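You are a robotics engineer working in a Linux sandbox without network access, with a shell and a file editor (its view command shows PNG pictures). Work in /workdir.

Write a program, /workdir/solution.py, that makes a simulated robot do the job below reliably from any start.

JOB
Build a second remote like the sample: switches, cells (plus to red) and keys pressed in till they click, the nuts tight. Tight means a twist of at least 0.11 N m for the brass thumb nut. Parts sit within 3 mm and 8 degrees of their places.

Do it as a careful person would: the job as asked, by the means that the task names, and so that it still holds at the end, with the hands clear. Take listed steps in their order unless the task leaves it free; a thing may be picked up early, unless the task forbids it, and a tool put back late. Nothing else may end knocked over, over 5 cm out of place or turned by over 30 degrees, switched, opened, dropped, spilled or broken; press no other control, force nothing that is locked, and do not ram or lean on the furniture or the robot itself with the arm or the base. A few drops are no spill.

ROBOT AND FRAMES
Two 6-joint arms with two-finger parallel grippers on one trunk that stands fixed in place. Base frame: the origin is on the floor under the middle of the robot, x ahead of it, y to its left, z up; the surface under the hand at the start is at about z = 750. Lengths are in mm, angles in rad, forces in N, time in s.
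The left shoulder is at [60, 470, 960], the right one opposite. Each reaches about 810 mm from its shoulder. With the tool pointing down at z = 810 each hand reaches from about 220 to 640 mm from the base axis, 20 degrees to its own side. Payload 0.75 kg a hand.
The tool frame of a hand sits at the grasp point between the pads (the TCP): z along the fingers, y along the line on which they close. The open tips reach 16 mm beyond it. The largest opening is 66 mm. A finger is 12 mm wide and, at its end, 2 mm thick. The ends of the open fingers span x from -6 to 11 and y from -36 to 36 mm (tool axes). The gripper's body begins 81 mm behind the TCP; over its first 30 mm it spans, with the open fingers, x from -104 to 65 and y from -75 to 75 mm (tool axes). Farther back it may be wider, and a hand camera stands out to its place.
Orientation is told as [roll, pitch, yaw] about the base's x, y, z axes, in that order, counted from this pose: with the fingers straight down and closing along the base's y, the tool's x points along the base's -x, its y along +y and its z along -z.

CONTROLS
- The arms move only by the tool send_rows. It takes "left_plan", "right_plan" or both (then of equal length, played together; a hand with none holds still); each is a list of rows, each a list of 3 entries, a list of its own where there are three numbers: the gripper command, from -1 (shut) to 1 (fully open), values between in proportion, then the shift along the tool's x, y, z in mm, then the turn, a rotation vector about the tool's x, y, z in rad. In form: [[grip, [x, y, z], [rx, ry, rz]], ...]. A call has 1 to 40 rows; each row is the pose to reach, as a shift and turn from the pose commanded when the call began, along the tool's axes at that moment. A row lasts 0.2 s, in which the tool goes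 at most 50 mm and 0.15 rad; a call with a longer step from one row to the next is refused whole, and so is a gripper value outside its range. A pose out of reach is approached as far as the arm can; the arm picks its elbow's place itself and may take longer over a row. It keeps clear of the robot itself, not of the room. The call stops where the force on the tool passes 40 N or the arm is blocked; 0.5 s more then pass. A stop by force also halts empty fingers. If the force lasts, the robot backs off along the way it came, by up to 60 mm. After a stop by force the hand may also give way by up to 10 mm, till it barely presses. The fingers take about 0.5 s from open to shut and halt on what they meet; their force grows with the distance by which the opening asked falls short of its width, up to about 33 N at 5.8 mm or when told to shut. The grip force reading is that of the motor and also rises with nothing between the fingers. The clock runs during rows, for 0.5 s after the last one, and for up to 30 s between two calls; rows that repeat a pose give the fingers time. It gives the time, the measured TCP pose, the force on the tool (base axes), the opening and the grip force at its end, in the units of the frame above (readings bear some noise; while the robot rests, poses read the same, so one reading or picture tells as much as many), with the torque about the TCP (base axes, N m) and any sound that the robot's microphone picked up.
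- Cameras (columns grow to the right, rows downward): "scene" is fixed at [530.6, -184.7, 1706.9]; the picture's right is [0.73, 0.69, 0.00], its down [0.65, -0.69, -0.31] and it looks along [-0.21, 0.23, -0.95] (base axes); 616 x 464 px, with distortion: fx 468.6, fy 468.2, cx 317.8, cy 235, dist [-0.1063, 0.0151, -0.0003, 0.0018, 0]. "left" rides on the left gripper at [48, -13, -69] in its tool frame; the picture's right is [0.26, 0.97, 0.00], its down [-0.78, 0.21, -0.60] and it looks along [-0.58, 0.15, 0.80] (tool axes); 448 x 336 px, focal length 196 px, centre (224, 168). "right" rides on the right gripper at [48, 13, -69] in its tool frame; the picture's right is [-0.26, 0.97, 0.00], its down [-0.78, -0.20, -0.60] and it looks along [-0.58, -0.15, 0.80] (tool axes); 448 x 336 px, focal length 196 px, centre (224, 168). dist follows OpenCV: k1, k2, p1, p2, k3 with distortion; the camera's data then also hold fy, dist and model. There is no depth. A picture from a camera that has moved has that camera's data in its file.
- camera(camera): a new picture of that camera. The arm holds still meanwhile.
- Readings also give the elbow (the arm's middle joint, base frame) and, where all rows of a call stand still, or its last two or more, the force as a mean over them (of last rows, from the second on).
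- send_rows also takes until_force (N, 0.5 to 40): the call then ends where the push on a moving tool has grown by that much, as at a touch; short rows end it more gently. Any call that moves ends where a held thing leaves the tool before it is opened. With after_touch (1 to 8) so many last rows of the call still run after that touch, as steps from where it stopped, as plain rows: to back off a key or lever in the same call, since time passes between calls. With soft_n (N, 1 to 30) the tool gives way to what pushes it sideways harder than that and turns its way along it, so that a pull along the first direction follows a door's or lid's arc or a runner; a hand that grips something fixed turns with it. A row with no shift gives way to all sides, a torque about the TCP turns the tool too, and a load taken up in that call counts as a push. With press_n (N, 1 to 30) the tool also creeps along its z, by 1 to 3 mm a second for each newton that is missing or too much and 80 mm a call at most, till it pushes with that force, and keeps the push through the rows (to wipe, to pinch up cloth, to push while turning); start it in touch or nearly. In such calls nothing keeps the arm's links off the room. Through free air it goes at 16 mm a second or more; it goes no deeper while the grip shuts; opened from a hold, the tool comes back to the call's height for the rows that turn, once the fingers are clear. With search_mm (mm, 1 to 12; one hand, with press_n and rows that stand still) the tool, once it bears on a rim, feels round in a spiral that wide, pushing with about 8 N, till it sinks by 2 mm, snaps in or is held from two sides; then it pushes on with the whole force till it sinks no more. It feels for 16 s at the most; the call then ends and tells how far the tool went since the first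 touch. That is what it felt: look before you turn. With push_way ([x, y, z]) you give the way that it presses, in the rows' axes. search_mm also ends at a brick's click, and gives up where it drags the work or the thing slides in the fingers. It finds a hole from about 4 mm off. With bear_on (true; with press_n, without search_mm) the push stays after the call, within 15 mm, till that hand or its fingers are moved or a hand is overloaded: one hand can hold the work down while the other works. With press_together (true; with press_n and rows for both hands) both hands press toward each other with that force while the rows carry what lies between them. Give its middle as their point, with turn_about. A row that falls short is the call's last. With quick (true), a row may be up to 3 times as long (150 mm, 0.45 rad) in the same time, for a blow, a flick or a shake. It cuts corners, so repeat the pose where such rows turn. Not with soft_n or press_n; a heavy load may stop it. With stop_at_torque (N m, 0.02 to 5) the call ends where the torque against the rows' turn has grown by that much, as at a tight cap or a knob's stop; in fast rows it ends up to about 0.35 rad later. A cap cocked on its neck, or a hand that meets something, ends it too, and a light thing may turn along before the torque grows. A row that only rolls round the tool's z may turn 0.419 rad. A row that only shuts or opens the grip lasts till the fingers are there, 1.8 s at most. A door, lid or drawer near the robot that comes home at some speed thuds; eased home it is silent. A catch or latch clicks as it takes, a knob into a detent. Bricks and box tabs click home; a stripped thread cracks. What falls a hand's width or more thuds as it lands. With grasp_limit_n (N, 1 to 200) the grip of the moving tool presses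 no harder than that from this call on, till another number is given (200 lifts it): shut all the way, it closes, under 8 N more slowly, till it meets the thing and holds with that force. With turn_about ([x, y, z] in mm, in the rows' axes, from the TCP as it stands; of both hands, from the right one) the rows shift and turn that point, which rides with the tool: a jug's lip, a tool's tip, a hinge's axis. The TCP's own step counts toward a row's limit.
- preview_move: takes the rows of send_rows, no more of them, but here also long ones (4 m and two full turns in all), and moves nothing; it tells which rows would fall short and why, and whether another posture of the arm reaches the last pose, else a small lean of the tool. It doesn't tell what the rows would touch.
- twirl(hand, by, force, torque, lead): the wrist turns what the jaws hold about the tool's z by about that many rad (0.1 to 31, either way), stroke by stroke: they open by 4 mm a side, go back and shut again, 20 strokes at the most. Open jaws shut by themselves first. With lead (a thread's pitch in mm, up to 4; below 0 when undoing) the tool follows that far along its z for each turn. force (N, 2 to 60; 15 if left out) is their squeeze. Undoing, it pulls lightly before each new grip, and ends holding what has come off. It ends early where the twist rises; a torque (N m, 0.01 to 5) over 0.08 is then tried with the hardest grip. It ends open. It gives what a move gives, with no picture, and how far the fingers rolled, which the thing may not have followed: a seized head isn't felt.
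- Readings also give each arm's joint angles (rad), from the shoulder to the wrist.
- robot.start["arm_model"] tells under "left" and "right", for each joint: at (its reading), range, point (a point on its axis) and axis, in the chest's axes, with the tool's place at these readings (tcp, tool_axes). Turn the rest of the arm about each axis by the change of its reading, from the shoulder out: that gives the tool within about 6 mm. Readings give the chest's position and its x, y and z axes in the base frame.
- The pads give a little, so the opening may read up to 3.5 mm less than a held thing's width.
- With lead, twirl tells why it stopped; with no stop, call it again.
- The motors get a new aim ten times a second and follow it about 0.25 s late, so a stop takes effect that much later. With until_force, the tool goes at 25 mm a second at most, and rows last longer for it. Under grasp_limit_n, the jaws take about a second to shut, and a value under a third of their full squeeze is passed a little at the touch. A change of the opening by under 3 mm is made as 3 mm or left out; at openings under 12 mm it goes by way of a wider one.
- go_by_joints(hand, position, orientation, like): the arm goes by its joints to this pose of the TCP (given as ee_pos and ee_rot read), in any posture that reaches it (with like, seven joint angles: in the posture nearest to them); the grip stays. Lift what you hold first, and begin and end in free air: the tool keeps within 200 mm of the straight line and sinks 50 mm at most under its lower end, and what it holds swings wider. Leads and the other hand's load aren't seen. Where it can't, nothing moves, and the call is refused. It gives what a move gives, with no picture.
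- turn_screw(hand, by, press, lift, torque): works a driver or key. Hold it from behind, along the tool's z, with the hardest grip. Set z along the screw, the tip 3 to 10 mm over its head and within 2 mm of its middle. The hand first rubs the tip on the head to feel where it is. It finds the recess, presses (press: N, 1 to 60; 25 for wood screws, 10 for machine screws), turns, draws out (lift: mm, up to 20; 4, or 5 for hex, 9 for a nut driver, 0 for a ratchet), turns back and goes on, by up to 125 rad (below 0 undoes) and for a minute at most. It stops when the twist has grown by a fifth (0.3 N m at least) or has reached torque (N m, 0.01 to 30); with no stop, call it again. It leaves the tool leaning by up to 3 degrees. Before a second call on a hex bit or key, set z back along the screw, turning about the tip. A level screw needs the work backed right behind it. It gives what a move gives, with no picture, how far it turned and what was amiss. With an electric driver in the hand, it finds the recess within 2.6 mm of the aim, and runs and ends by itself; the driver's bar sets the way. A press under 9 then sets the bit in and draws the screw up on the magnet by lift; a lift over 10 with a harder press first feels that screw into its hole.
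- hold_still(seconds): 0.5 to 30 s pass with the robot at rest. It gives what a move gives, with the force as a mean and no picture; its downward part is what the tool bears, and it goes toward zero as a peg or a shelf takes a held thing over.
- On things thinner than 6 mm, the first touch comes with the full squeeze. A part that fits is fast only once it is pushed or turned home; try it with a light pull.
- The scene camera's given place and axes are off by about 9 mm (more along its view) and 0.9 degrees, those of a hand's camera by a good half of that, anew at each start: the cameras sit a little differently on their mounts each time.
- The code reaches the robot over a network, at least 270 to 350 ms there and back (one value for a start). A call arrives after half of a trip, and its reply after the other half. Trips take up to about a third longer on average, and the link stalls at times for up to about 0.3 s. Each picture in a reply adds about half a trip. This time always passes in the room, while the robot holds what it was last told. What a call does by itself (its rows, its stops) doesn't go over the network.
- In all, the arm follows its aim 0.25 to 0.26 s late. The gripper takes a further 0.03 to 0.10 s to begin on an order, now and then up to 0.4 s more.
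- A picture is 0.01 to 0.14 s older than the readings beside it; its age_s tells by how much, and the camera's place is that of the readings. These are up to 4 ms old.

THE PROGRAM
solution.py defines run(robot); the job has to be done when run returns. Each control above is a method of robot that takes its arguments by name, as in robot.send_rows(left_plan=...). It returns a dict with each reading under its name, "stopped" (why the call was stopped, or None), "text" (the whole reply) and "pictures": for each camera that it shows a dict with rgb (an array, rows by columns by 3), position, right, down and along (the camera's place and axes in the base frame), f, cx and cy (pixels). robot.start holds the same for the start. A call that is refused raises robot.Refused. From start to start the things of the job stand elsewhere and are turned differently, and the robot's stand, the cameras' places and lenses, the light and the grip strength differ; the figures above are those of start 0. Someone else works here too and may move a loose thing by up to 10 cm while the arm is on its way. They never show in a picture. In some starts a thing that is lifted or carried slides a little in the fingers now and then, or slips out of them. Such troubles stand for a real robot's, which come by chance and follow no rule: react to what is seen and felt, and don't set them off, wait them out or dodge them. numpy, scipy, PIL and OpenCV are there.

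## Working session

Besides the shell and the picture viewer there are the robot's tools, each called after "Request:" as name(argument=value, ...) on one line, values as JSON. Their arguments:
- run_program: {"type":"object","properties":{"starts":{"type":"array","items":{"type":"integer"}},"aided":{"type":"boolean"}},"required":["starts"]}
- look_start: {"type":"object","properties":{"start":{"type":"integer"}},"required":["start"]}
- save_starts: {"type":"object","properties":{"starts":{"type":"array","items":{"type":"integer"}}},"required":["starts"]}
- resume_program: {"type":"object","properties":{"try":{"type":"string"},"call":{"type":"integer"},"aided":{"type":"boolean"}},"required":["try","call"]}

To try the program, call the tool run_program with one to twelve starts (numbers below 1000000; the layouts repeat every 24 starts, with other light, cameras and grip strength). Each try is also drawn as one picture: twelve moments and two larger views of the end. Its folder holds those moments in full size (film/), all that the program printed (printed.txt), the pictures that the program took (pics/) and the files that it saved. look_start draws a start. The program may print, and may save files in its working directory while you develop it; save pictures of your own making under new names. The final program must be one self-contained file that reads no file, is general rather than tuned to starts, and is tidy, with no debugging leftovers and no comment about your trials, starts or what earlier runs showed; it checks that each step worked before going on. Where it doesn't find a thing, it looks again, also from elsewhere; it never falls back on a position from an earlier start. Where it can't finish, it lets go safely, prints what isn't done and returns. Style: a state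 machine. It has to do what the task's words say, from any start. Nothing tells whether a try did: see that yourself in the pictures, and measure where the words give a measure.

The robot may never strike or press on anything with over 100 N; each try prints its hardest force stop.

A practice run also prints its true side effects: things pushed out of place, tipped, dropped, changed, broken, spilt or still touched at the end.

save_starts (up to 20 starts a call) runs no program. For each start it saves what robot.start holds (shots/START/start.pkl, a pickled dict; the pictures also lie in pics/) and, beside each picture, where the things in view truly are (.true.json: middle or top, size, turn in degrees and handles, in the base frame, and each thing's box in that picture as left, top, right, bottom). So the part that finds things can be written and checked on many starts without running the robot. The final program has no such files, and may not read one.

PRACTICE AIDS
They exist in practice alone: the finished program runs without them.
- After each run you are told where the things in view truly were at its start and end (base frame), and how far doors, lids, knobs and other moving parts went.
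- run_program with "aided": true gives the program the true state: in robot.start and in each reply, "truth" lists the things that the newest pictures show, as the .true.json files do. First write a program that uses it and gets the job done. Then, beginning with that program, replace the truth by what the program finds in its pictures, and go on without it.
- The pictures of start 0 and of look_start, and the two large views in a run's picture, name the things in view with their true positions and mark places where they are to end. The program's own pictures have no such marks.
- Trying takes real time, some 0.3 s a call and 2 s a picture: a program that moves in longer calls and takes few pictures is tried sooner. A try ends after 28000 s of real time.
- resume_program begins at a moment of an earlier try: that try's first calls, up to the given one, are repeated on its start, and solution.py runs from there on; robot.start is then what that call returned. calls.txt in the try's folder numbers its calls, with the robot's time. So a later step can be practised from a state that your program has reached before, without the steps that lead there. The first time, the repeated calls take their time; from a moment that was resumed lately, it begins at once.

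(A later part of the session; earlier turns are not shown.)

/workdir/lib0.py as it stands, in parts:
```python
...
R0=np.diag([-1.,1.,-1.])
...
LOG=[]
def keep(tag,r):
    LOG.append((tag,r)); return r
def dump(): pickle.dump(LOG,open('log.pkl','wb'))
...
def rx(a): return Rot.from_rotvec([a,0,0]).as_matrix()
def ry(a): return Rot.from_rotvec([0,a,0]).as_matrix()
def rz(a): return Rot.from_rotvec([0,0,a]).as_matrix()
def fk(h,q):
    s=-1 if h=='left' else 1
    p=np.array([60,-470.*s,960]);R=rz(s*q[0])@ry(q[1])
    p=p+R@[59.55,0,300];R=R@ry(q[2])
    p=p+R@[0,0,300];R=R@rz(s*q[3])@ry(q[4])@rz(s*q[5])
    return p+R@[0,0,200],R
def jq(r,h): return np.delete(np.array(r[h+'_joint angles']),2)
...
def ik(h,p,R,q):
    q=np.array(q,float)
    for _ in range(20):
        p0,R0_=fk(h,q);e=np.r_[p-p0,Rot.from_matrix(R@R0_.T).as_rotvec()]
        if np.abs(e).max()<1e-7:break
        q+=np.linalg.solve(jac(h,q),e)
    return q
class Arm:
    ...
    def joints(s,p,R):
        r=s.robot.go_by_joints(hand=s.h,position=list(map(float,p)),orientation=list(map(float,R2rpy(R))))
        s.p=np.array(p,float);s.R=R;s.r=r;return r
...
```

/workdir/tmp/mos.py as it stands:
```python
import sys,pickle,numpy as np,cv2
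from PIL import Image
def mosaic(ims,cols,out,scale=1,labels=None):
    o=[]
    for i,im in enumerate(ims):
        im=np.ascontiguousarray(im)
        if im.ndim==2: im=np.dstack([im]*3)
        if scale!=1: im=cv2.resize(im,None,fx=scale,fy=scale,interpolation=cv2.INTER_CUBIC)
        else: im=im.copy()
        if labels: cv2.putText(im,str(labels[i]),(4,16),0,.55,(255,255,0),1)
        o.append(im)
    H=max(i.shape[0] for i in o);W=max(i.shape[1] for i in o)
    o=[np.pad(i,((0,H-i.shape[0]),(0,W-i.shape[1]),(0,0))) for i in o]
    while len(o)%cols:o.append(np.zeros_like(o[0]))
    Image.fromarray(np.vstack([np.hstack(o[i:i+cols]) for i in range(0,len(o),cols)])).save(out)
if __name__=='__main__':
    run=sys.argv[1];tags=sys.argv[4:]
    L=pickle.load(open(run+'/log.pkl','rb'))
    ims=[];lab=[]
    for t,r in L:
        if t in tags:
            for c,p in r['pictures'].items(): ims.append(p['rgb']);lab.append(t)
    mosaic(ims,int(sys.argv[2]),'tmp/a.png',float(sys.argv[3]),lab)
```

```bash
cd /workdir; cat > tmp/k1.py <<'E'
import pickle,sys,numpy as np
sys.path.insert(0,'.')
from lib0 import *
np.set_printoptions(precision=1,suppress=True,linewidth=200)
L=pickle.load(open(sys.argv[1]+'/log.pkl','rb'))
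for tag,r in L:
    if tag!='move':continue
    h=r['hand'];q=jq(r,h);qc=ik(h,*r['cmd'],q)
    p,R=fk(h,q)
    print(f"{r['tag']:8s}",r['t'],np.array(r[h+'_ee_pos'])-[420,120,900],'err',np.array(r[h+'_ee_pos'])-r['cmd'][0],'q-qc',(q-qc)*1000,'q',(q*1000).astype(int),'F',r[h+'_ft_force'])
print(p-r[h+'_ee_pos'])
E
python3 tmp/k1.py runs/005_start8
```

```text
hold     4.7 [-1.1 -0.1 -2.5] err [-1.1 -0.1 -2.5] q-qc [ 1.7  4.2  3.3  0.  -2.1 -1.3] q [ 773  578 1269    0 1300  770] F [0.8, -1.0, 1.6]
0 2      6.1 [-1.   0.8 -5.2] err [-3.   0.8 -5.2] q-qc [ 2.5  2.  14.3  0.  -6.  -0.5] q [ 771  581 1271    0 1300  768] F [-1.7, 3.5, 0.8]
0 4      7.2 [ 0.4  1.7 -6.4] err [-3.6  1.7 -6.4] q-qc [ 2.2  1.8 17.4 -0.  -9.8 -1.8] q [ 768  586 1265    0 1300  764] F [-5.3, 5.1, -1.2]
0 6      8.3 [ 2.5  1.9 -6.3] err [-3.5  1.9 -6.3] q-qc [ 0.9  0.5 19.6 -0.  -9.7 -0.1] q [ 764  590 1258    0 1304  763] F [-5.5, 4.1, -1.8]
0 8      9.3 [ 4.   2.5 -6. ] err [-4.   2.5 -6. ] q-qc [  2.7  -1.8  23.9  -0.  -10.7  -1.3] q [ 763  593 1253    0 1307  759] F [-6.1, 5.2, -1.0]
0 10     10.4 [ 5.6  1.8 -6. ] err [-4.4  1.8 -6. ] q-qc [ 3.4 -0.1 23.3  0.  -9.7 -0.6] q [ 761  600 1243    0 1312  757] F [-4.2, 4.6, -0.8]
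0 12     11.4 [ 7.7  1.7 -6.3] err [-4.3  1.7 -6.3] q-qc [ 2.1  0.5 23.8  0.  -9.8 -0.9] q [ 757  606 1234    0 1316  754] F [-5.0, 4.3, -1.2]
0 14     12.5 [ 9.9  1.6 -6.6] err [-4.1  1.6 -6.6] q-qc [  1.7  -0.   22.4   2.  -11.   -0.3] q [ 754  611 1223    2 1319  752] F [-5.7, 5.1, -1.3]
0 12     13.6 [10.1  1.5 -6.5] err [-1.9  1.5 -6.5] q-qc [-0.9  7.5 11.8  2.  -4.8 -2.9] q [ 754  613 1222    2 1321  752] F [-0.4, -0.5, 0.5]
0 10     14.6 [10.   1.5 -6.8] err [ 0.   1.5 -6.8] q-qc [-1.6 12.9  2.3  2.  -0.7 -5.6] q [ 756  613 1222    2 1321  752] F [2.0, -2.2, 1.1]
0 8      15.7 [ 8.   2.6 -9.9] err [ 0.   2.6 -9.9] q-qc [-4.3 18.2  2.9  2.  -1.7 -8.3] q [ 756  613 1232    2 1316  752] F [3.7, -2.0, 1.2]
0 6      16.8 [  5.7   2.7 -12.4] err [ -0.3   2.7 -12.4] q-qc [-4.1 23.5  2.6  2.  -1.7 -7.1] q [ 759  613 1241    2 1312  756] F [4.3, -3.8, 1.7]
0 4      17.8 [  3.3   2.9 -14.9] err [ -0.7   2.9 -14.9] q-qc [-2.8 28.8  2.4  2.  -0.8 -6.8] q [ 763  613 1250    2 1309  759] F [2.5, -2.0, -0.5]
0 2      18.9 [  2.2   2.3 -15.6] err [  0.2   2.3 -15.6] q-qc [-4.5 34.  -5.7  2.   5.  -7.5] q [ 764  613 1251    2 1311  761] F [3.3, -3.7, 0.1]
0 0      19.9 [ -0.4   2.9 -18. ] err [ -0.4   2.9 -18. ] q-qc [-3.3 39.2 -5.7  2.   4.9 -7.3] q [ 768  613 1260    2 1307  764] F [5.5, -4.9, 0.3]
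0 -2     21.0 [ -2.5   3.3 -20.6] err [ -0.5   3.3 -20.6] q-qc [-4.1 44.3 -3.6  2.   3.6 -8.1] q [ 770  613 1271    2 1302  766] F [5.1, -4.7, -0.4]
0 -4     22.1 [ -5.2   3.1 -22.8] err [ -1.2   3.1 -22.8] q-qc [-3.9 49.4 -4.4  2.   4.4 -5.9] q [ 773  613 1279    2 1299  771] F [5.7, -6.1, -1.3]
0 -6     23.1 [ -6.7   3.5 -23. ] err [ -0.7   3.5 -23. ] q-qc [-4.7 48.5 -4.1  2.   4.  -8.7] q [ 775  607 1288    2 1295  771] F [5.6, -4.7, 0.1]
0 -8     24.2 [ -9.4   3.4 -22. ] err [ -1.4   3.4 -22. ] q-qc [-2.5 46.5 -3.7  2.   5.7 -7.5] q [ 780  600 1297    2 1293  775] F [5.3, -4.6, -0.3]
0 -10    25.2 [-11.    3.6 -21.8] err [ -1.    3.6 -21.8] q-qc [-5.4 46.4 -3.3  2.   6.2 -8.4] q [ 780  595 1306    2 1290  777] F [6.3, -5.7, -0.2]
0 -12    26.3 [-13.    3.  -21.8] err [ -1.    3.  -21.8] q-qc [-3.3 48.4 -6.7  2.   7.8 -8.3] q [ 785  592 1311    2 1288  780] F [5.3, -5.3, 0.0]
0 -14    27.4 [-15.4   3.8 -21.9] err [ -1.4   3.8 -21.9] q-qc [-4.1 46.3 -1.1  2.   6.3 -7.1] q [ 787  585 1325    2 1283  784] F [5.3, -5.3, -0.3]
0 0      28.4 [ -4.6   2.7 -10.9] err [ -4.6   2.7 -10.9] q-qc [ 1.7  9.2 22.3  2.  -9.1 -0.3] q [ 773  583 1288    2 1293  771] F [-4.6, 3.9, -0.5]
1 2      29.5 [-3.   3.2 -9.7] err [-3.   1.2 -9.7] q-qc [ 2.5 14.2 10.7  2.  -3.5 -0.5] q [ 771  583 1285    2 1295  768] F [-2.4, 1.6, 0.5]
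1 4      30.6 [-2.4  4.  -9.8] err [-2.4  0.  -9.8] q-qc [ 2.4 19.2  2.1  2.   0.1  0.4] q [ 768  583 1285    2 1295  766] F [2.5, -2.2, 2.5]
1 6      31.6 [ -2.7   5.7 -11.7] err [ -2.7  -0.3 -11.7] q-qc [ 3.3 24.1  0.6  2.   1.7  1.3] q [ 766  583 1292    2 1293  764] F [3.2, -3.4, 0.6]
1 8      32.7 [ -2.5   8.3 -13.6] err [ -2.5   0.3 -13.6] q-qc [ 3.2 28.9 -0.8  2.   4.2 -0.8] q [ 763  583 1299    2 1292  759] F [3.0, -3.5, 0.3]
1 10     33.7 [ -3.2  10.1 -15.8] err [ -3.2   0.1 -15.8] q-qc [ 4.2 33.7 -2.1  2.   3.7  0.2] q [ 761  583 1306    2 1288  757] F [3.9, -4.5, 1.0]
1 12     34.8 [ -3.   12.3 -17.5] err [ -3.    0.3 -17.5] q-qc [ 3.1 38.5 -4.3  2.   5.2  0.1] q [ 757  583 1312    2 1286  754] F [3.2, -4.4, 0.3]
1 14     35.9 [ -3.5  14.5 -19.4] err [ -3.5   0.5 -19.4] q-qc [ 3.1 43.3 -3.4  2.   5.6  1.1] q [ 754  583 1321    2 1283  752] F [5.0, -4.9, 0.9]
1 12     36.9 [ -3.6  14.7 -19.5] err [ -3.6   2.7 -19.5] q-qc [ 0.1 36.5  4.7  2.   0.2 -3.9] q [ 754  581 1321    2 1281  750] F [3.9, -2.7, 0.1]
1 10     38.0 [ -3.6  14.6 -19.3] err [ -3.6   4.6 -19.3] q-qc [-2.8 31.7 12.9  2.  -3.3 -6.8] q [ 754  581 1321    2 1281  750] F [-1.4, 0.9, -1.6]
1 8      39.1 [ -3.5  12.2 -17.5] err [ -3.5   4.2 -17.5] q-qc [-2.8 26.9 16.2  2.  -4.8 -5.8] q [ 757  581 1316    2 1283  754] F [-2.4, 2.9, -2.0]
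1 6      40.1 [ -2.7  10.9 -15.4] err [ -2.7   4.9 -15.4] q-qc [-3.7 22.1 17.6  2.  -5.3 -6.7] q [ 759  581 1309    2 1286  756] F [-3.4, 2.9, -1.0]
1 4      41.2 [ -3.2   8.6 -13.8] err [ -3.2   4.6 -13.8] q-qc [-2.6 17.2 19.1  2.  -6.9 -6.6] q [ 763  581 1302    2 1288  759] F [-4.6, 4.0, -1.6]
1 2      42.2 [ -2.8   5.8 -11. ] err [ -2.8   3.8 -11. ] q-qc [-2.5 12.2 18.7  2.  -6.5 -5.5] q [ 766  581 1293    2 1292  763] F [-4.7, 4.8, -0.9]
1 0      43.3 [-1.9  3.7 -8. ] err [-1.9  3.7 -8. ] q-qc [-3.3  7.2 15.3  2.  -5.1 -7.3] q [ 768  581 1281    2 1297  764] F [-4.5, 5.1, -0.4]
1 -2     44.4 [-1.9  1.3 -8.3] err [-1.9  3.3 -8.3] q-qc [-3.2  7.2 17.1  2.  -6.8 -6.2] q [ 771  586 1274    2 1299  768] F [-4.7, 5.1, -0.8]
1 -4     45.4 [-1.9 -0.3 -7.7] err [-1.9  3.7 -7.7] q-qc [-2.   6.1 15.9  2.  -3.6 -6. ] q [ 775  590 1264    2 1306  771] F [-5.1, 5.1, 0.5]
1 -6     46.5 [-2.  -2.1 -7.7] err [-2.   3.9 -7.7] q-qc [-2.8  6.  17.8  2.  -6.4 -6.8] q [ 777  595 1257    2 1307  773] F [-4.9, 5.5, -1.1]
1 -8     47.6 [-1.8 -4.3 -7.8] err [-1.8  3.7 -7.8] q-qc [-4.6  5.8 17.9  2.  -5.3 -7.6] q [ 778  600 1248    2 1312  775] F [-4.6, 4.9, 0.0]
1 -10    48.6 [-1.8 -5.6 -7.7] err [-1.8  4.4 -7.7] q-qc [-3.4  4.6 18.   2.  -5.2 -8.4] q [ 782  604 1239    2 1316  777] F [-4.7, 5.1, -0.2]
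1 -12    49.7 [-2.  -8.6 -7.9] err [-2.   3.4 -7.9] q-qc [-3.2  6.3 17.2  2.  -6.2 -6.2] q [ 785  611 1229    2 1319  782] F [-5.2, 5.4, -0.9]
1 -14    50.7 [ -1.8 -10.3  -8.3] err [-1.8  3.7 -8.3] q-qc [-1.9  6.  17.6  2.  -6.2 -5.9] q [ 789  616 1220    2 1323  785] F [-5.4, 5.9, -0.6]
1 0      51.8 [ -3.4   0.5 -20.2] err [ -3.4   0.5 -20.2] q-qc [ 3.7 44.2 -3.7  2.   4.9 -0.3] q [ 775  618 1262    2 1307  771] F [3.7, -5.5, -0.2]
2 2      52.9 [ -3.5   1.  -20.8] err [ -3.5   1.  -22.8] q-qc [ 3.7 44.2  2.8  2.  -1.6 -0.3] q [ 775  616 1265    2 1306  771] F [4.1, -3.6, -1.7]
2 4      53.9 [ -3.6   1.2 -20.6] err [ -3.6   1.2 -24.6] q-qc [ 3.7 46.1  6.4  2.  -6.1 -0.3] q [ 775  616 1265    2 1307  771] F [3.1, -3.0, -1.8]
2 6      55.0 [ -4.5   2.3 -20.2] err [ -4.5   2.3 -26.2] q-qc [ 1.7 46.  10.   2.  -4.6 -0.3] q [ 773  614 1265    2 1314  771] F [-0.1, -1.2, -3.2]
2 8      56.0 [ -4.9   3.2 -19.5] err [ -4.9   3.2 -27.5] q-qc [ 1.7 47.8 12.7  2.  -5.1 -0.3] q [ 773  614 1264    2 1319  771] F [-1.7, 0.6, -4.4]
2 10     57.1 [ -4.9   3.  -18.1] err [ -4.9   3.  -28.1] q-qc [ 1.7 49.7 12.4  2.  -4.7 -1.3] q [ 773  614 1260    2 1325  770] F [-1.4, 1.2, -3.2]
2 12     58.2 [ -4.5   3.2 -16.3] err [ -4.5   3.2 -28.3] q-qc [ 1.7 50.4 11.2  2.  -3.3 -1.3] q [ 773  613 1255    2 1332  770] F [0.0, 0.4, -3.2]
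2 14     59.2 [ -4.6   3.3 -13.4] err [ -4.6   3.3 -27.4] q-qc [ 1.7 48.2 13.1  2.  -5.9 -1.3] q [ 773  609 1253    2 1335  770] F [-0.2, 0.0, -3.0]
2 12     60.3 [ -4.4   3.2 -12.9] err [ -4.4   3.2 -24.9] q-qc [ 1.7 44.4  9.2  2.  -0.3 -1.3] q [ 773  607 1253    2 1335  770] F [1.0, -1.4, -1.2]
2 10     61.4 [ -4.1   3.1 -12.6] err [ -4.1   3.1 -22.6] q-qc [ 1.7 42.7  5.4  2.   5.3 -1.3] q [ 773  607 1253    2 1335  770] F [1.3, -1.8, -1.4]
2 8      62.4 [ -3.5   2.4 -12.4] err [ -3.5   2.4 -20.4] q-qc [ 1.7 40.8  1.7  2.   7.9 -1.3] q [ 773  607 1253    2 1332  770] F [1.8, -2.6, -0.5]
2 6      63.5 [ -2.7   1.7 -12.3] err [ -2.7   1.7 -18.3] q-qc [ 1.7 38.  -2.   2.   6.4 -1.3] q [ 773  606 1253    2 1325  770] F [4.2, -4.5, -0.1]
2 4      64.6 [ -2.2   1.3 -12.3] err [ -2.2   1.3 -16.3] q-qc [-0.3 36.1 -5.6  2.   7.9 -1.3] q [ 771  606 1253    2 1321  770] F [4.0, -4.5, 0.0]
2 2      65.6 [ -1.8   1.2 -13.1] err [ -1.8   1.2 -15.1] q-qc [-0.3 34.2 -5.2  2.   8.4 -1.3] q [ 771  606 1257    2 1316  770] F [4.2, -4.5, 1.4]
2 0      66.7 [ -1.5   0.7 -13.9] err [ -1.5   0.7 -13.9] q-qc [-0.3 32.2 -5.7  2.   6.9 -1.3] q [ 771  606 1260    2 1309  770] F [3.3, -4.0, 1.3]
2 -2     67.7 [ -2.3   1.3 -15.7] err [ -2.3   1.3 -13.7] q-qc [-0.3 30.2 -4.1  2.   7.3 -1.3] q [ 771  606 1265    2 1304  770] F [2.8, -3.1, 0.9]
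2 -4     68.8 [ -1.6   0.9 -16.2] err [ -1.6   0.9 -12.2] q-qc [-0.3 28.2 -5.5  2.   7.7 -1.3] q [ 771  606 1267    2 1299  770] F [3.7, -4.4, 1.1]
2 -6     69.9 [ -1.1   0.5 -16.5] err [ -1.1   0.5 -10.5] q-qc [-0.3 26.1 -6.9  2.   7.1 -1.3] q [ 771  606 1269    2 1293  770] F [2.1, -2.4, 0.5]
2 -8     70.9 [ -1.3   0.7 -17.3] err [-1.3  0.7 -9.3] q-qc [-0.3 24.  -5.1  2.   7.5 -1.3] q [ 771  606 1274    2 1288  770] F [3.8, -3.5, 2.0]
2 -10    72.0 [ -1.6   1.1 -19.6] err [-1.6  1.1 -9.6] q-qc [-0.3 21.9 -3.4  2.   5.9 -1.3] q [ 771  606 1279    2 1281  770] F [2.6, -3.8, 1.2]
2 -12    73.0 [ -1.5   1.  -19.9] err [-1.5  1.  -7.9] q-qc [-0.3 19.7 -4.5  2.   9.2 -1.3] q [ 771  606 1281    2 1279  770] F [0.8, -1.4, 0.4]
2 -14    74.1 [ -1.2   0.6 -20.9] err [-1.2  0.6 -6.9] q-qc [-0.3 17.5 -3.7  2.   6.6 -1.3] q [ 771  606 1285    2 1271  770] F [2.8, -2.2, 0.6]
2 0      75.2 [ -3.6   3.2 -19.7] err [ -3.6   3.2 -19.7] q-qc [-0.3 32.2 15.3  2.  -7.1 -1.3] q [ 771  606 1281    2 1295  770] F [-2.0, 1.5, -2.1]
         85.2 [ -2.7   2.5 -17. ] err [ -2.7   2.5 -17. ] q-qc [-0.3 30.2 10.3  2.  -5.1 -1.3] q [ 771  604 1276    2 1297  770] F [0.8, 0.4, -0.9]
         87.2 [ -2.5   2.5 -16.7] err [ -2.5   2.5 -16.7] q-qc [-0.3 28.2  8.3 -0.  -5.1 -1.3] q [ 771  602 1274    0 1297  770] F [1.8, -0.6, -0.1]
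         89.4 [ -3.1   2.8 -16. ] err [ -3.1   2.8 -16. ] q-qc [-0.3 28.2  6.3 -0.   1.9 -1.3] q [ 771  602 1272    0 1304  770] F [-3.9, 3.1, -0.2]
         91.4 [ -2.7   2.8 -15.6] err [ -2.7   2.8 -15.6] q-qc [-0.3 28.2  5.3 -2.   1.9 -1.3] q [ 771  602 1271   -2 1304  770] F [1.8, -0.8, -0.2]
         93.4 [ -2.6   1.9 -15.6] err [ -2.6   1.9 -15.6] q-qc [-0.3 28.2  6.3 -0.  -3.1 -1.3] q [ 771  602 1272    0 1299  770] F [1.9, -3.6, 0.7]
         95.4 [ -3.    2.4 -15.4] err [ -3.    2.4 -15.4] q-qc [-0.3 28.2  6.3 -0.  -0.1 -1.3] q [ 771  602 1272    0 1302  770] F [-2.8, 2.9, -1.2]
         97.6 [ -2.2   2.  -15.2] err [ -2.2   2.  -15.2] q-qc [-0.3 28.2  6.3 -0.  -3.1 -1.3] q [ 771  602 1272    0 1299  770] F [2.5, -2.1, 1.0]Traceback (most recent call last):
  File "/workdir/tmp/k1.py", line 11, in <module>
    print(p-r[h+'_ee_pos'])
            ~^^^^^^^^^^^^^
KeyError: 'left_ee_pos'
```

```bash
cd /workdir; python3 tmp/mos.py runs/005_start8 2 2 g1 g0.2 g-0.6 g-1
```

```text
(no output)
```

View /workdir/tmp/a.png

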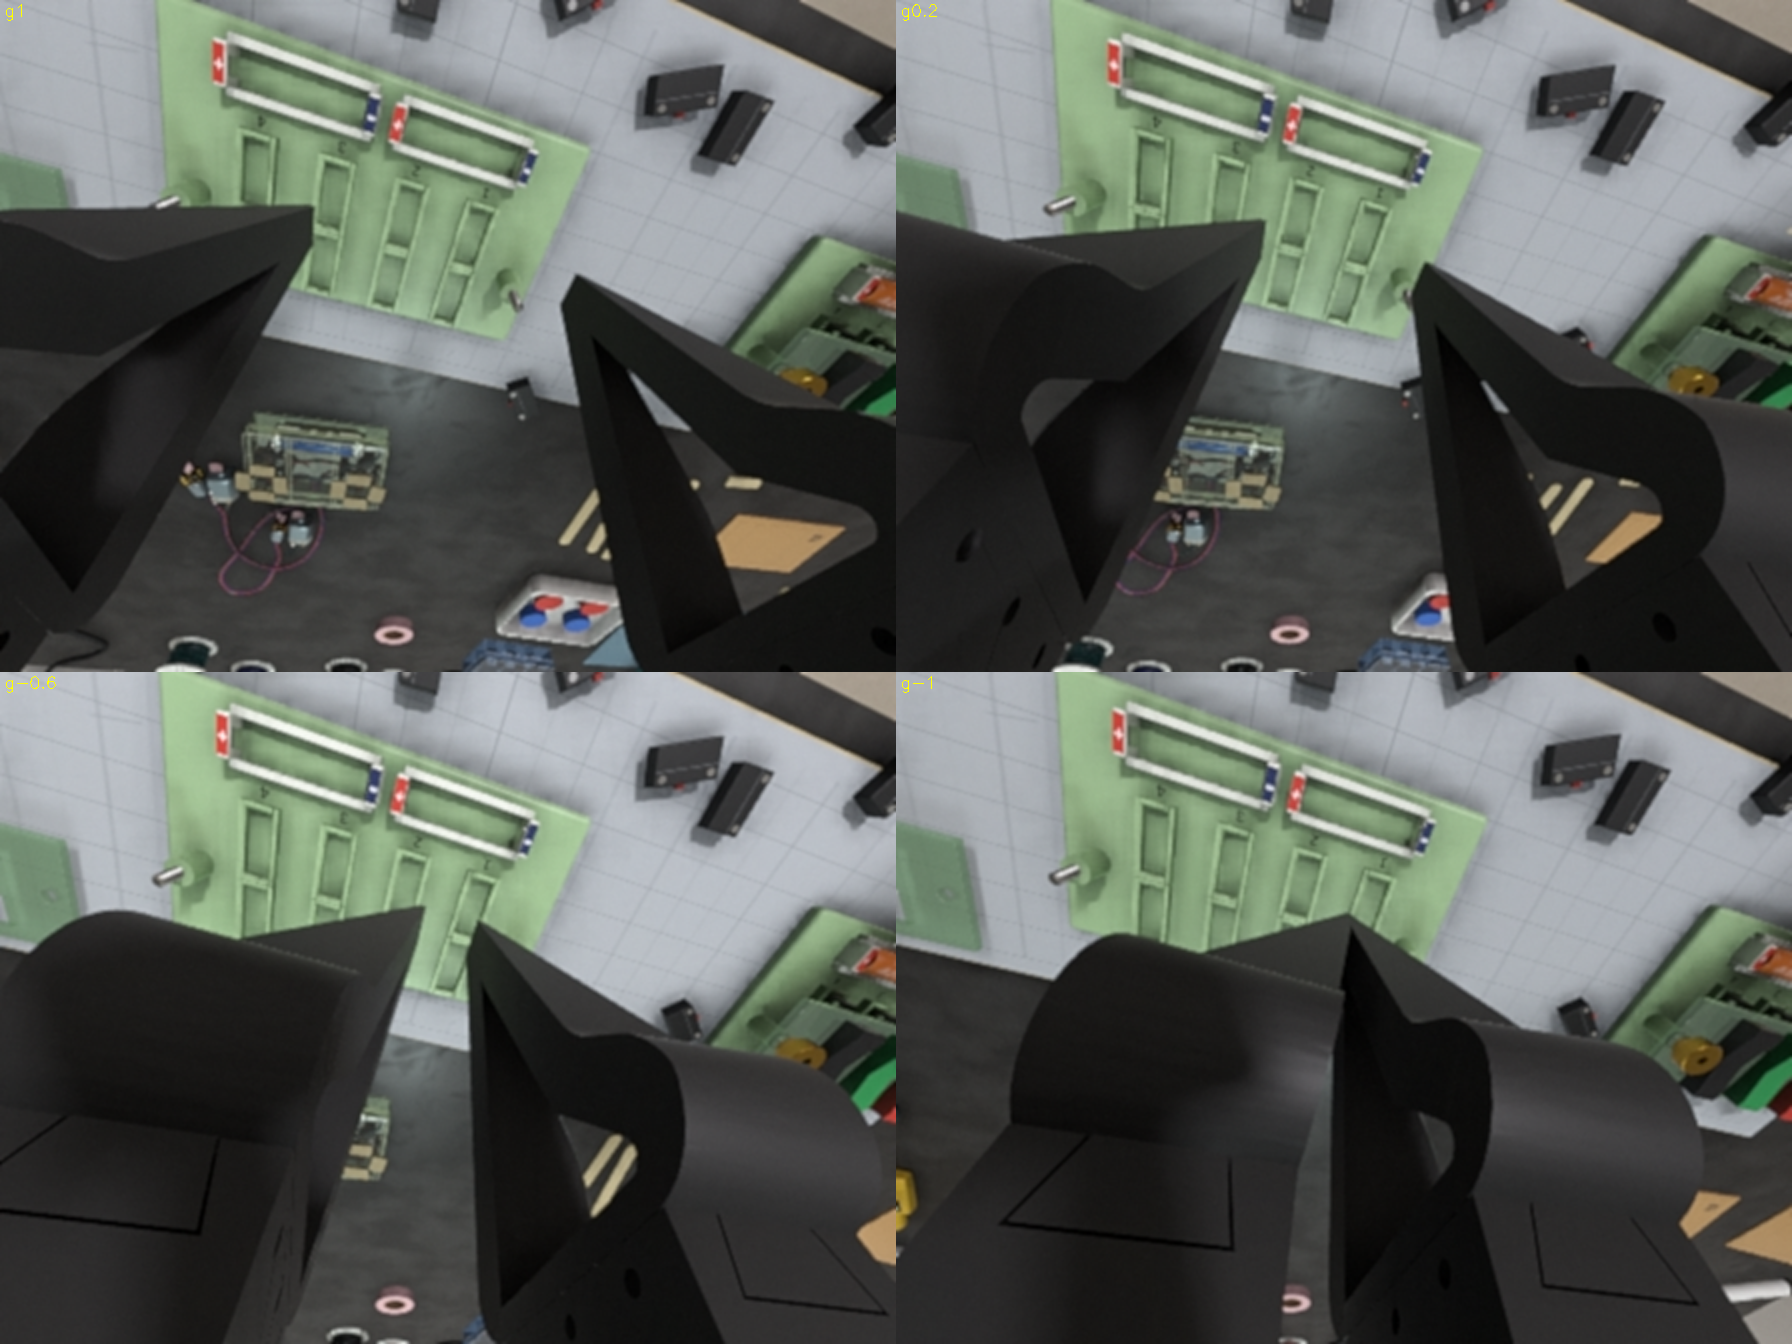

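```bash
cd /workdir; cat >> lib0.py <<'E'
def aik(h,p,R):
    s=-1 if h=='left' else 1
    W=p-200*R[:,2]-[60,-470.*s,960]
    a=np.arctan2(W[1],W[0]);r=np.hypot(W[0],W[1]);d=np.hypot(r,W[2])
    L1=np.hypot(59.55,300);a0=np.arctan2(59.55,300)
    c=(d*d-L1*L1-9e4)/(600*L1)
    if c>=1:return None
    e=np.arccos(c);q1=np.arctan2(r,W[2])-np.arctan2(300*np.sin(e),L1+300*np.cos(e))-a0;q2=e+a0
    M=(rz(a)@ry(q1+q2)).T@R
    return np.array([s*a,q1,q2,s*np.arctan2(M[1,2],M[0,2]),np.arccos(np.clip(M[2,2],-1,1)),s*np.arctan2(M[2,1],-M[2,0])])
def qmove(A,qs,tag='',**kw):
    rows=[]
    for q in qs:
        p,R=fk(A.h,q)
        rows.append([A.g,list(A.R.T@(p-A.p)),list(Rot.from_matrix(A.R.T@R).as_rotvec())])
    r=A.robot.send_rows(**{A.h+'_plan':rows},**kw)
    A.p,A.R,A.r=p,R,r
    LOG.append(('move',dict(r,cmd=(p,R),hand=A.h,tag=tag,qs=qs)))
    return r
E
cat lib0.py > solution.py; cat >> solution.py <<'E'
import time
def run(robot):
    keep('start',robot.start)
    pl=[t for t in robot.start['truth'] if 'plate' in t['name']][0]['centre']
    rng=np.random.default_rng(int(abs(robot.start['left_ee_pos'][0])*10))
    A=Arm(robot,'left');B=Arm(robot,'right')
    B.joints([330,-400,950],R0)
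    A.joints([330,400,950],R0)
    for arm,n,y0,y1 in((A,30,-20,420),(B,16,-330,0)):
        h=arm.h
        q=aik(h,arm.p,arm.R)
        k=0
        while k<n:
            p=np.array([pl[0]+rng.uniform(-130,40),rng.uniform(y0,y1),rng.uniform(865,915)])
            if p[1]>pl[1]+380:p[2]=max(p[2],900)
            R=rz(rng.uniform(-2.2,2.2) if k%2 else rng.uniform(-.5,.5))@rx(rng.uniform(-.15,.15))@ry(rng.uniform(-.3,.55))@R0
            q1=aik(h,p,R)
            if q1 is None or q1[2]<.5 or q1[4]<.4 or abs(q1[5])>2.8 or abs(q1[3])>1.2 or q1[1]>1.15: continue
            m=int(max(np.linalg.norm(p-arm.p)/35,np.abs(q1-q).max()/.1))+2
            if m>36: continue
            qs=[q+(q1-q)*(i+1)/m for i in range(m)]
            if min(fk(h,x)[0][2] for x in qs)<860: continue
            try: qmove(arm,qs+[q1],'big')
            except robot.Refused as e: print(e);continue
            keep('pic',robot.camera(camera=h))
            for j in range(2):
                d=rng.choice([-1,1],6)*np.array([.015,.06,.04,.03,.03,.02])
                q2=q1+d
                if fk(h,q2)[0][2]>860:
                    qmove(arm,[(q1+q2)/2,q2,q2],'small');qmove(arm,[(q1+q2)/2,q1,q1],'small');break
            if k%3==0: keep('pic',robot.camera(camera=h))
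            q=q1;k+=1
        arm.joints([330,400 if h=='left' else -400,950],R0)
    keep('scene',robot.camera(camera='scene'))
    dump()
E
```

```text
(no output)
```

Request:
run_program(starts=[24,25,26,27,28,30,37,38], aided=true)

```text
start 24: the program ran to its end; ended at 325 s after 200 calls; force stops 0; side effects: none; picture: runs/006_start24/film.png
truly, at the start (base frame, mm): clear key plate middle [434.0, -70.0, 770.0], turned -90.0 degrees; key switch middle [286.0, 24.0, 764.0], turned 84.0 degrees; key switch middle [255.0, 68.0, 755.0], turned 164.0 degrees; key switch middle [472.0, 275.0, 764.0], turned 28.0 degrees; key switch middle [350.0, 320.0, 764.0], turned -63.0 degrees; key switch middle [473.0, 160.0, 764.0], turned -38.0 degrees; key switch middle [450.0, 343.0, 764.0], turned -15.0 degrees; key switch middle [253.0, 259.0, 759.0], turned 174.0 degrees; key switch middle [407.0, 272.0, 764.0], turned 160.0 degrees; orange cell middle [439.0, -215.0, 766.0], turned -90.0 degrees; orange cell middle [391.0, -215.0, 766.0], turned -90.0 degrees; brass thumb nut middle [361.0, -282.0, 760.0], turned -1.0 degrees; brass thumb nut middle [472.0, -267.0, 766.0], turned -160.0 degrees; blue rocker key middle [279.0, -30.0, 768.0], turned 1.0 degrees; red rocker key middle [279.0, -181.0, 768.0], turned -55.0 degrees; green rocker key middle [291.0, -262.0, 768.0], turned 156.0 degrees
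truly, at the end (base frame, mm): clear key plate middle [434.0, -70.0, 770.0], turned -90.0 degrees; key switch middle [286.0, 24.0, 764.0], turned 84.0 degrees; key switch middle [255.0, 68.0, 755.0], turned 164.0 degrees; key switch middle [472.0, 275.0, 764.0], turned 28.0 degrees; key switch middle [350.0, 320.0, 764.0], turned -63.0 degrees; key switch middle [473.0, 160.0, 764.0], turned -38.0 degrees; key switch middle [450.0, 343.0, 764.0], turned -15.0 degrees; key switch middle [253.0, 259.0, 759.0], turned 174.0 degrees; key switch middle [407.0, 272.0, 764.0], turned 160.0 degrees; orange cell middle [439.0, -215.0, 766.0], turned -90.0 degrees; orange cell middle [391.0, -215.0, 766.0], turned -90.0 degrees; brass thumb nut middle [361.0, -282.0, 760.0], turned -1.0 degrees; brass thumb nut middle [472.0, -267.0, 766.0], turned -160.0 degrees; blue rocker key middle [279.0, -30.0, 768.0], turned 1.0 degrees; red rocker key middle [279.0, -181.0, 768.0], turned -55.0 degrees; green rocker key middle [291.0, -262.0, 768.0], turned 156.0 degrees
row 1 steps farther than a row can; nothing moved

start 25: the program ran to its end; ended at 316 s after 216 calls; force stops 0; side effects: none; picture: runs/006_start25/film.png
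truly, at the start (base frame, mm): clear key plate middle [384.0, -120.0, 770.0], turned -90.0 degrees; key switch middle [211.0, -32.0, 761.0], turned -180.0 degrees; key switch middle [224.0, 231.0, 764.0], turned -172.0 degrees; key switch middle [224.0, 341.0, 764.0], turned 146.0 degrees; key switch middle [296.0, -43.0, 764.0], turned 30.0 degrees; key switch middle [282.0, 266.0, 764.0], turned 139.0 degrees; key switch middle [401.0, 234.0, 764.0], turned -95.0 degrees; key switch middle [248.0, 97.0, 764.0], turned -148.0 degrees; key switch middle [245.0, 182.0, 764.0], turned -143.0 degrees; orange cell middle [389.0, -265.0, 766.0], turned -90.0 degrees; orange cell middle [341.0, -265.0, 766.0], turned -90.0 degrees; brass thumb nut middle [221.0, -293.0, 766.0], turned 106.0 degrees; brass thumb nut middle [289.0, -232.0, 766.0], turned -167.0 degrees; blue rocker key middle [256.0, -112.0, 768.0], turned -145.0 degrees; red rocker key middle [229.0, 48.0, 768.0], turned -48.0 degrees; green rocker key middle [439.0, -285.0, 759.0], turned -176.0 degrees
truly, at the end (base frame, mm): clear key plate middle [384.0, -120.0, 770.0], turned -90.0 degrees; key switch middle [211.0, -32.0, 761.0], turned -180.0 degrees; key switch middle [224.0, 231.0, 764.0], turned -172.0 degrees; key switch middle [224.0, 341.0, 764.0], turned 146.0 degrees; key switch middle [296.0, -43.0, 764.0], turned 30.0 degrees; key switch middle [282.0, 266.0, 764.0], turned 139.0 degrees; key switch middle [401.0, 234.0, 764.0], turned -95.0 degrees; key switch middle [248.0, 97.0, 764.0], turned -148.0 degrees; key switch middle [245.0, 182.0, 764.0], turned -143.0 degrees; orange cell middle [389.0, -265.0, 766.0], turned -90.0 degrees; orange cell middle [341.0, -265.0, 766.0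], turned -90.0 degrees; brass thumb nut middle [221.0, -293.0, 766.0], turned 106.0 degrees; brass thumb nut middle [289.0, -232.0, 766.0], turned -167.0 degrees; blue rocker key middle [256.0, -112.0, 768.0], turned -145.0 degrees; red rocker key middle [229.0, 48.0, 768.0], turned -48.0 degrees; green rocker key middle [439.0, -285.0, 759.0], turned -176.0 degrees
row 1 steps farther than a row can; nothing moved
row 1 steps farther than a row can; nothing moved
row 1 steps farther than a row can; nothing moved
row 1 steps farther than a row can; nothing moved
row 1 steps farther than a row can; nothing moved
row 1 steps farther than a row can; nothing moved
row 1 steps farther than a row can; nothing moved
row 1 steps farther than a row can; nothing moved
row 1 steps farther than a row can; nothing moved
row 1 steps farther than a row can; nothing moved
row 7 steps farther than a row can; nothing moved

start 26: the program ran to its end; ended at 357 s after 200 calls; force stops 0; side effects: none; picture: runs/006_start26/film.png
truly, at the start (base frame, mm): clear key plate middle [434.0, -170.0, 770.0], turned -90.0 degrees; key switch middle [505.0, 267.0, 755.0], turned 14.0 degrees; key switch middle [477.0, 165.0, 764.0], turned -25.0 degrees; key switch middle [496.0, -18.0, 759.0], turned 6.0 degrees; key switch middle [290.0, 108.0, 764.0], turned -16.0 degrees; key switch middle [277.0, 340.0, 764.0], turned -165.0 degrees; key switch middle [287.0, 257.0, 764.0], turned -87.0 degrees; key switch middle [416.0, 185.0, 764.0], turned 81.0 degrees; key switch middle [273.0, 179.0, 764.0], turned 144.0 degrees; orange cell middle [439.0, -315.0, 766.0], turned -90.0 degrees; orange cell middle [391.0, -315.0, 766.0], turned -90.0 degrees; brass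 thumb nut middle [452.0, -366.0, 766.0], turned 81.0 degrees; brass thumb nut middle [369.0, -233.0, 766.0], turned 32.0 degrees; blue rocker key middle [368.0, -178.0, 768.0], turned 57.0 degrees; red rocker key middle [486.0, 88.0, 766.0], turned -87.0 degrees; green rocker key middle [385.0, -379.0, 765.0], turned -145.0 degrees
truly, at the end (base frame, mm): clear key plate middle [434.0, -170.0, 770.0], turned -90.0 degrees; key switch middle [505.0, 267.0, 755.0], turned 14.0 degrees; key switch middle [477.0, 165.0, 764.0], turned -25.0 degrees; key switch middle [496.0, -18.0, 759.0], turned 6.0 degrees; key switch middle [290.0, 108.0, 764.0], turned -16.0 degrees; key switch middle [277.0, 340.0, 764.0], turned -165.0 degrees; key switch middle [287.0, 257.0, 764.0], turned -87.0 degrees; key switch middle [416.0, 185.0, 764.0], turned 81.0 degrees; key switch middle [273.0, 179.0, 764.0], turned 144.0 degrees; orange cell middle [439.0, -315.0, 766.0], turned -90.0 degrees; orange cell middle [391.0, -315.0, 766.0], turned -90.0 degrees; brass thumb nut middle [452.0, -366.0, 766.0], turned 81.0 degrees; brass thumb nut middle [369.0, -233.0, 766.0], turned 32.0 degrees; blue rocker key middle [368.0, -178.0, 768.0], turned 57.0 degrees; red rocker key middle [486.0, 88.0, 766.0], turned -87.0 degrees; green rocker key middle [385.0, -379.0, 765.0], turned -145.0 degrees
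row 1 steps farther than a row can; nothing moved

start 27: the program ran to its end; ended at 329 s after 195 calls; force stops 0; side effects: none; picture: runs/006_start27/film.png
truly, at the start (base frame, mm): clear key plate middle [534.0, 30.0, 770.0], turned -90.0 degrees; key switch middle [607.0, 227.0, 755.0], turned 171.0 degrees; key switch middle [373.0, 164.0, 764.0], turned 154.0 degrees; key switch middle [487.0, 377.0, 764.0], turned 113.0 degrees; key switch middle [374.0, 281.0, 764.0], turned 179.0 degrees; key switch middle [368.0, 464.0, 764.0], turned 178.0 degrees; key switch middle [379.0, 370.0, 764.0], turned -159.0 degrees; key switch middle [430.0, 377.0, 764.0], turned 175.0 degrees; key switch middle [395.0, 509.0, 764.0], turned 173.0 degrees; orange cell middle [539.0, -115.0, 766.0], turned -90.0 degrees; orange cell middle [491.0, -115.0, 766.0], turned -90.0 degrees; brass thumb nut middle [591.0, -160.0, 757.0], turned -125.0 degrees; brass thumb nut middle [381.0, -76.0, 766.0], turned 85.0 degrees; blue rocker key middle [399.0, 72.0, 768.0], turned 33.0 degrees; red rocker key middle [451.0, 93.0, 768.0], turned -170.0 degrees; green rocker key middle [439.0, -89.0, 768.0], turned 71.0 degrees
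truly, at the end (base frame, mm): clear key plate middle [534.0, 30.0, 770.0], turned -90.0 degrees; key switch middle [607.0, 227.0, 755.0], turned 171.0 degrees; key switch middle [373.0, 164.0, 764.0], turned 154.0 degrees; key switch middle [487.0, 377.0, 764.0], turned 113.0 degrees; key switch middle [374.0, 281.0, 764.0], turned 179.0 degrees; key switch middle [368.0, 464.0, 764.0], turned 179.0 degrees; key switch middle [379.0, 370.0, 764.0], turned -160.0 degrees; key switch middle [430.0, 377.0, 764.0], turned 175.0 degrees; key switch middle [395.0, 509.0, 764.0], turned 173.0 degrees; orange cell middle [539.0, -115.0, 766.0], turned -90.0 degrees; orange cell middle [491.0, -115.0, 766.0], turned -90.0 degrees; brass thumb nut middle [591.0, -160.0, 757.0], turned -125.0 degrees; brass thumb nut middle [381.0, -76.0, 766.0], turned 85.0 degrees; blue rocker key middle [399.0, 72.0, 768.0], turned 33.0 degrees; red rocker key middle [451.0, 93.0, 768.0], turned -170.0 degrees; green rocker key middle [427.0, -28.0, 768.0], turned 77.0 degrees

start 28: the program ran to its end; ended at 323 s after 198 calls; force stops 0; side effects: none; picture: runs/006_start28/film.png
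truly, at the start (base frame, mm): clear key plate middle [484.0, -170.0, 770.0], turned -90.0 degrees; key switch middle [356.0, 160.0, 764.0], turned 173.0 degrees; key switch middle [545.0, 115.0, 755.0], turned 156.0 degrees; key switch middle [406.0, 176.0, 764.0], turned -107.0 degrees; key switch middle [494.0, 212.0, 764.0], turned 76.0 degrees; key switch middle [347.0, -103.0, 764.0], turned -6.0 degrees; key switch middle [342.0, 20.0, 764.0], turned 37.0 degrees; key switch middle [355.0, 279.0, 764.0], turned 26.0 degrees; key switch middle [330.0, 67.0, 764.0], turned -2.0 degrees; orange cell middle [489.0, -315.0, 766.0], turned -90.0 degrees; orange cell middle [441.0, -315.0, 766.0], turned -90.0 degrees; brass thumb nut middle [325.0, -63.0, 766.0], turned 93.0 degrees; brass thumb nut middle [379.0, -186.0, 766.0], turned -177.0 degrees; blue rocker key middle [326.0, -330.0, 768.0], turned 159.0 degrees; red rocker key middle [552.0, 69.0, 758.0], turned 13.0 degrees; green rocker key middle [328.0, -246.0, 768.0], turned 124.0 degrees
truly, at the end (base frame, mm): clear key plate middle [484.0, -170.0, 770.0], turned -90.0 degrees; key switch middle [356.0, 160.0, 764.0], turned 173.0 degrees; key switch middle [545.0, 115.0, 755.0], turned 156.0 degrees; key switch middle [406.0, 176.0, 764.0], turned -107.0 degrees; key switch middle [494.0, 212.0, 764.0], turned 76.0 degrees; key switch middle [347.0, -103.0, 764.0], turned -6.0 degrees; key switch middle [342.0, 20.0, 764.0], turned 37.0 degrees; key switch middle [355.0, 279.0, 764.0], turned 26.0 degrees; key switch middle [330.0, 67.0, 764.0], turned -2.0 degrees; orange cell middle [489.0, -315.0, 766.0], turned -90.0 degrees; orange cell middle [441.0, -315.0, 766.0], turned -90.0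 degrees; brass thumb nut middle [325.0, -63.0, 766.0], turned 93.0 degrees; brass thumb nut middle [379.0, -186.0, 766.0], turned -177.0 degrees; blue rocker key middle [326.0, -330.0, 768.0], turned 159.0 degrees; red rocker key middle [552.0, 69.0, 758.0], turned 13.0 degrees; green rocker key middle [328.0, -246.0, 768.0], turned 124.0 degrees
row 1 steps farther than a row can; nothing moved

start 30: the program ran to its end; ended at 334 s after 204 calls; force stops 0; side effects: none; picture: runs/006_start30/film.png
truly, at the start (base frame, mm): clear key plate middle [384.0, -120.0, 770.0], turned -90.0 degrees; key switch middle [439.0, 208.0, 758.0], turned -2.0 degrees; key switch middle [452.0, 67.0, 755.0], turned -176.0 degrees; key switch middle [444.0, 257.0, 755.0], turned -164.0 degrees; key switch middle [241.0, 51.0, 764.0], turned -49.0 degrees; key switch middle [243.0, 390.0, 764.0], turned 46.0 degrees; key switch middle [443.0, 125.0, 755.0], turned 160.0 degrees; key switch middle [245.0, 334.0, 764.0], turned 176.0 degrees; key switch middle [238.0, 296.0, 764.0], turned 107.0 degrees; orange cell middle [389.0, -265.0, 766.0], turned -90.0 degrees; orange cell middle [341.0, -265.0, 766.0], turned -90.0 degrees; brass thumb nut middle [208.0, -50.0, 760.0], turned -91.0 degrees; brass thumb nut middle [284.0, -60.0, 766.0], turned 171.0 degrees; blue rocker key middle [272.0, -97.0, 768.0], turned -79.0 degrees; red rocker key middle [277.0, 278.0, 768.0], turned -175.0 degrees; green rocker key middle [454.0, -63.0, 758.0], turned 0.0 degrees
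truly, at the end (base frame, mm): clear key plate middle [384.0, -120.0, 770.0], turned -90.0 degrees; key switch middle [439.0, 208.0, 758.0], turned -2.0 degrees; key switch middle [452.0, 67.0, 755.0], turned -176.0 degrees; key switch middle [444.0, 257.0, 755.0], turned -164.0 degrees; key switch middle [241.0, 51.0, 764.0], turned -49.0 degrees; key switch middle [243.0, 390.0, 764.0], turned 46.0 degrees; key switch middle [443.0, 125.0, 755.0], turned 160.0 degrees; key switch middle [245.0, 334.0, 764.0], turned 176.0 degrees; key switch middle [238.0, 296.0, 764.0], turned 107.0 degrees; orange cell middle [389.0, -265.0, 766.0], turned -90.0 degrees; orange cell middle [341.0, -265.0, 766.0], turned -90.0 degrees; brass thumb nut middle [208.0, -50.0, 760.0], turned -91.0 degrees; brass thumb nut middle [284.0, -60.0, 766.0], turned 171.0 degrees; blue rocker key middle [272.0, -97.0, 768.0], turned -79.0 degrees; red rocker key middle [277.0, 278.0, 768.0], turned -175.0 degrees; green rocker key middle [454.0, -63.0, 758.0], turned 0.0 degrees
row 2 steps farther than a row can; nothing moved
row 1 steps farther than a row can; nothing moved
row 1 steps farther than a row can; nothing moved
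row 1 steps farther than a row can; nothing moved
row 1 steps farther than a row can; nothing moved

start 37: the program ran to its end; ended at 358 s after 204 calls; force stops 0; side effects: none; picture: runs/006_start37/film.png
truly, at the start (base frame, mm): clear key plate middle [434.0, -70.0, 770.0], turned -90.0 degrees; key switch middle [483.0, 307.0, 763.0], turned 0.0 degrees; key switch middle [276.0, 133.0, 764.0], turned -179.0 degrees; key switch middle [428.0, 325.0, 764.0], turned -73.0 degrees; key switch middle [276.0, 388.0, 764.0], turned -163.0 degrees; key switch middle [291.0, 426.0, 764.0], turned 82.0 degrees; key switch middle [491.0, 213.0, 760.0], turned 0.0 degrees; key switch middle [300.0, 331.0, 764.0], turned -12.0 degrees; key switch middle [498.0, 99.0, 755.0], turned -100.0 degrees; orange cell middle [439.0, -215.0, 766.0], turned -90.0 degrees; orange cell middle [391.0, -215.0, 766.0], turned -90.0 degrees; brass thumb nut middle [474.0, -282.0, 757.0], turned -178.0 degrees; brass thumb nut middle [499.0, -20.0, 760.0], turned 90.0 degrees; blue rocker key middle [315.0, -265.0, 768.0], turned -87.0 degrees; red rocker key middle [499.0, 173.0, 758.0], turned -59.0 degrees; green rocker key middle [336.0, -130.0, 768.0], turned -90.0 degrees
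truly, at the end (base frame, mm): clear key plate middle [434.0, -70.0, 770.0], turned -90.0 degrees; key switch middle [483.0, 307.0, 763.0], turned 0.0 degrees; key switch middle [276.0, 133.0, 764.0], turned -179.0 degrees; key switch middle [428.0, 325.0, 764.0], turned -73.0 degrees; key switch middle [276.0, 388.0, 764.0], turned -163.0 degrees; key switch middle [291.0, 426.0, 764.0], turned 82.0 degrees; key switch middle [491.0, 213.0, 760.0], turned 0.0 degrees; key switch middle [300.0, 331.0, 764.0], turned -12.0 degrees; key switch middle [498.0, 99.0, 755.0], turned -100.0 degrees; orange cell middle [439.0, -215.0, 766.0], turned -90.0 degrees; orange cell middle [391.0, -215.0, 766.0], turned -90.0 degrees; brass thumb nut middle [474.0, -282.0, 757.0], turned -178.0 degrees; brass thumb nut middle [499.0, -20.0, 760.0], turned 90.0 degrees; blue rocker key middle [315.0, -265.0, 768.0], turned -87.0 degrees; red rocker key middle [499.0, 173.0, 758.0], turned -59.0 degrees; green rocker key middle [336.0, -130.0, 768.0], turned -90.0 degrees
row 1 steps farther than a row can; nothing moved

start 38: the program ran to its end; ended at 336 s after 203 calls; force stops 0; side effects: none; picture: runs/006_start38/film.png
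truly, at the start (base frame, mm): clear key plate middle [434.0, 30.0, 770.0], turned -90.0 degrees; key switch middle [482.0, 384.0, 763.0], turned 0.0 degrees; key switch middle [271.0, 500.0, 764.0], turned -166.0 degrees; key switch middle [260.0, 269.0, 759.0], turned -177.0 degrees; key switch middle [284.0, 357.0, 764.0], turned 165.0 degrees; key switch middle [492.0, 298.0, 760.0], turned 0.0 degrees; key switch middle [344.0, 392.0, 764.0], turned -11.0 degrees; key switch middle [380.0, 458.0, 764.0], turned -105.0 degrees; key switch middle [272.0, 449.0, 764.0], turned 132.0 degrees; orange cell middle [439.0, -115.0, 766.0], turned -90.0 degrees; orange cell middle [391.0, -115.0, 766.0], turned -90.0 degrees; brass thumb nut middle [444.0, -183.0, 757.0], turned -129.0 degrees; brass thumb nut middle [276.0, -109.0, 766.0], turned 59.0 degrees; blue rocker key middle [328.0, -39.0, 768.0], turned -73.0 degrees; red rocker key middle [293.0, 118.0, 768.0], turned -134.0 degrees; green rocker key middle [338.0, -126.0, 768.0], turned -8.0 degrees
truly, at the end (base frame, mm): clear key plate middle [434.0, 30.0, 770.0], turned -90.0 degrees; key switch middle [482.0, 384.0, 763.0], turned 0.0 degrees; key switch middle [271.0, 500.0, 764.0], turned -166.0 degrees; key switch middle [260.0, 269.0, 759.0], turned -177.0 degrees; key switch middle [284.0, 357.0, 764.0], turned 165.0 degrees; key switch middle [492.0, 298.0, 760.0], turned 0.0 degrees; key switch middle [344.0, 392.0, 764.0], turned -11.0 degrees; key switch middle [380.0, 458.0, 764.0], turned -105.0 degrees; key switch middle [272.0, 449.0, 764.0], turned 132.0 degrees; orange cell middle [439.0, -115.0, 766.0], turned -90.0 degrees; orange cell middle [391.0, -115.0, 766.0], turned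 -90.0 degrees; brass thumb nut middle [444.0, -183.0, 757.0], turned -129.0 degrees; brass thumb nut middle [276.0, -109.0, 766.0], turned 59.0 degrees; blue rocker key middle [328.0, -39.0, 768.0], turned -73.0 degrees; red rocker key middle [293.0, 118.0, 768.0], turned -134.0 degrees; green rocker key middle [338.0, -126.0, 768.0], turned -8.0 degrees
row 1 steps farther than a row can; nothing moved
row 1 steps farther than a row can; nothing moved
```

```bash
cd /workdir; ls runs
```

```text
002_start1
004_start8
005_start32
005_start8
006_start24
006_start25
006_start26
006_start27
006_start28
006_start30
006_start37
006_start38
```

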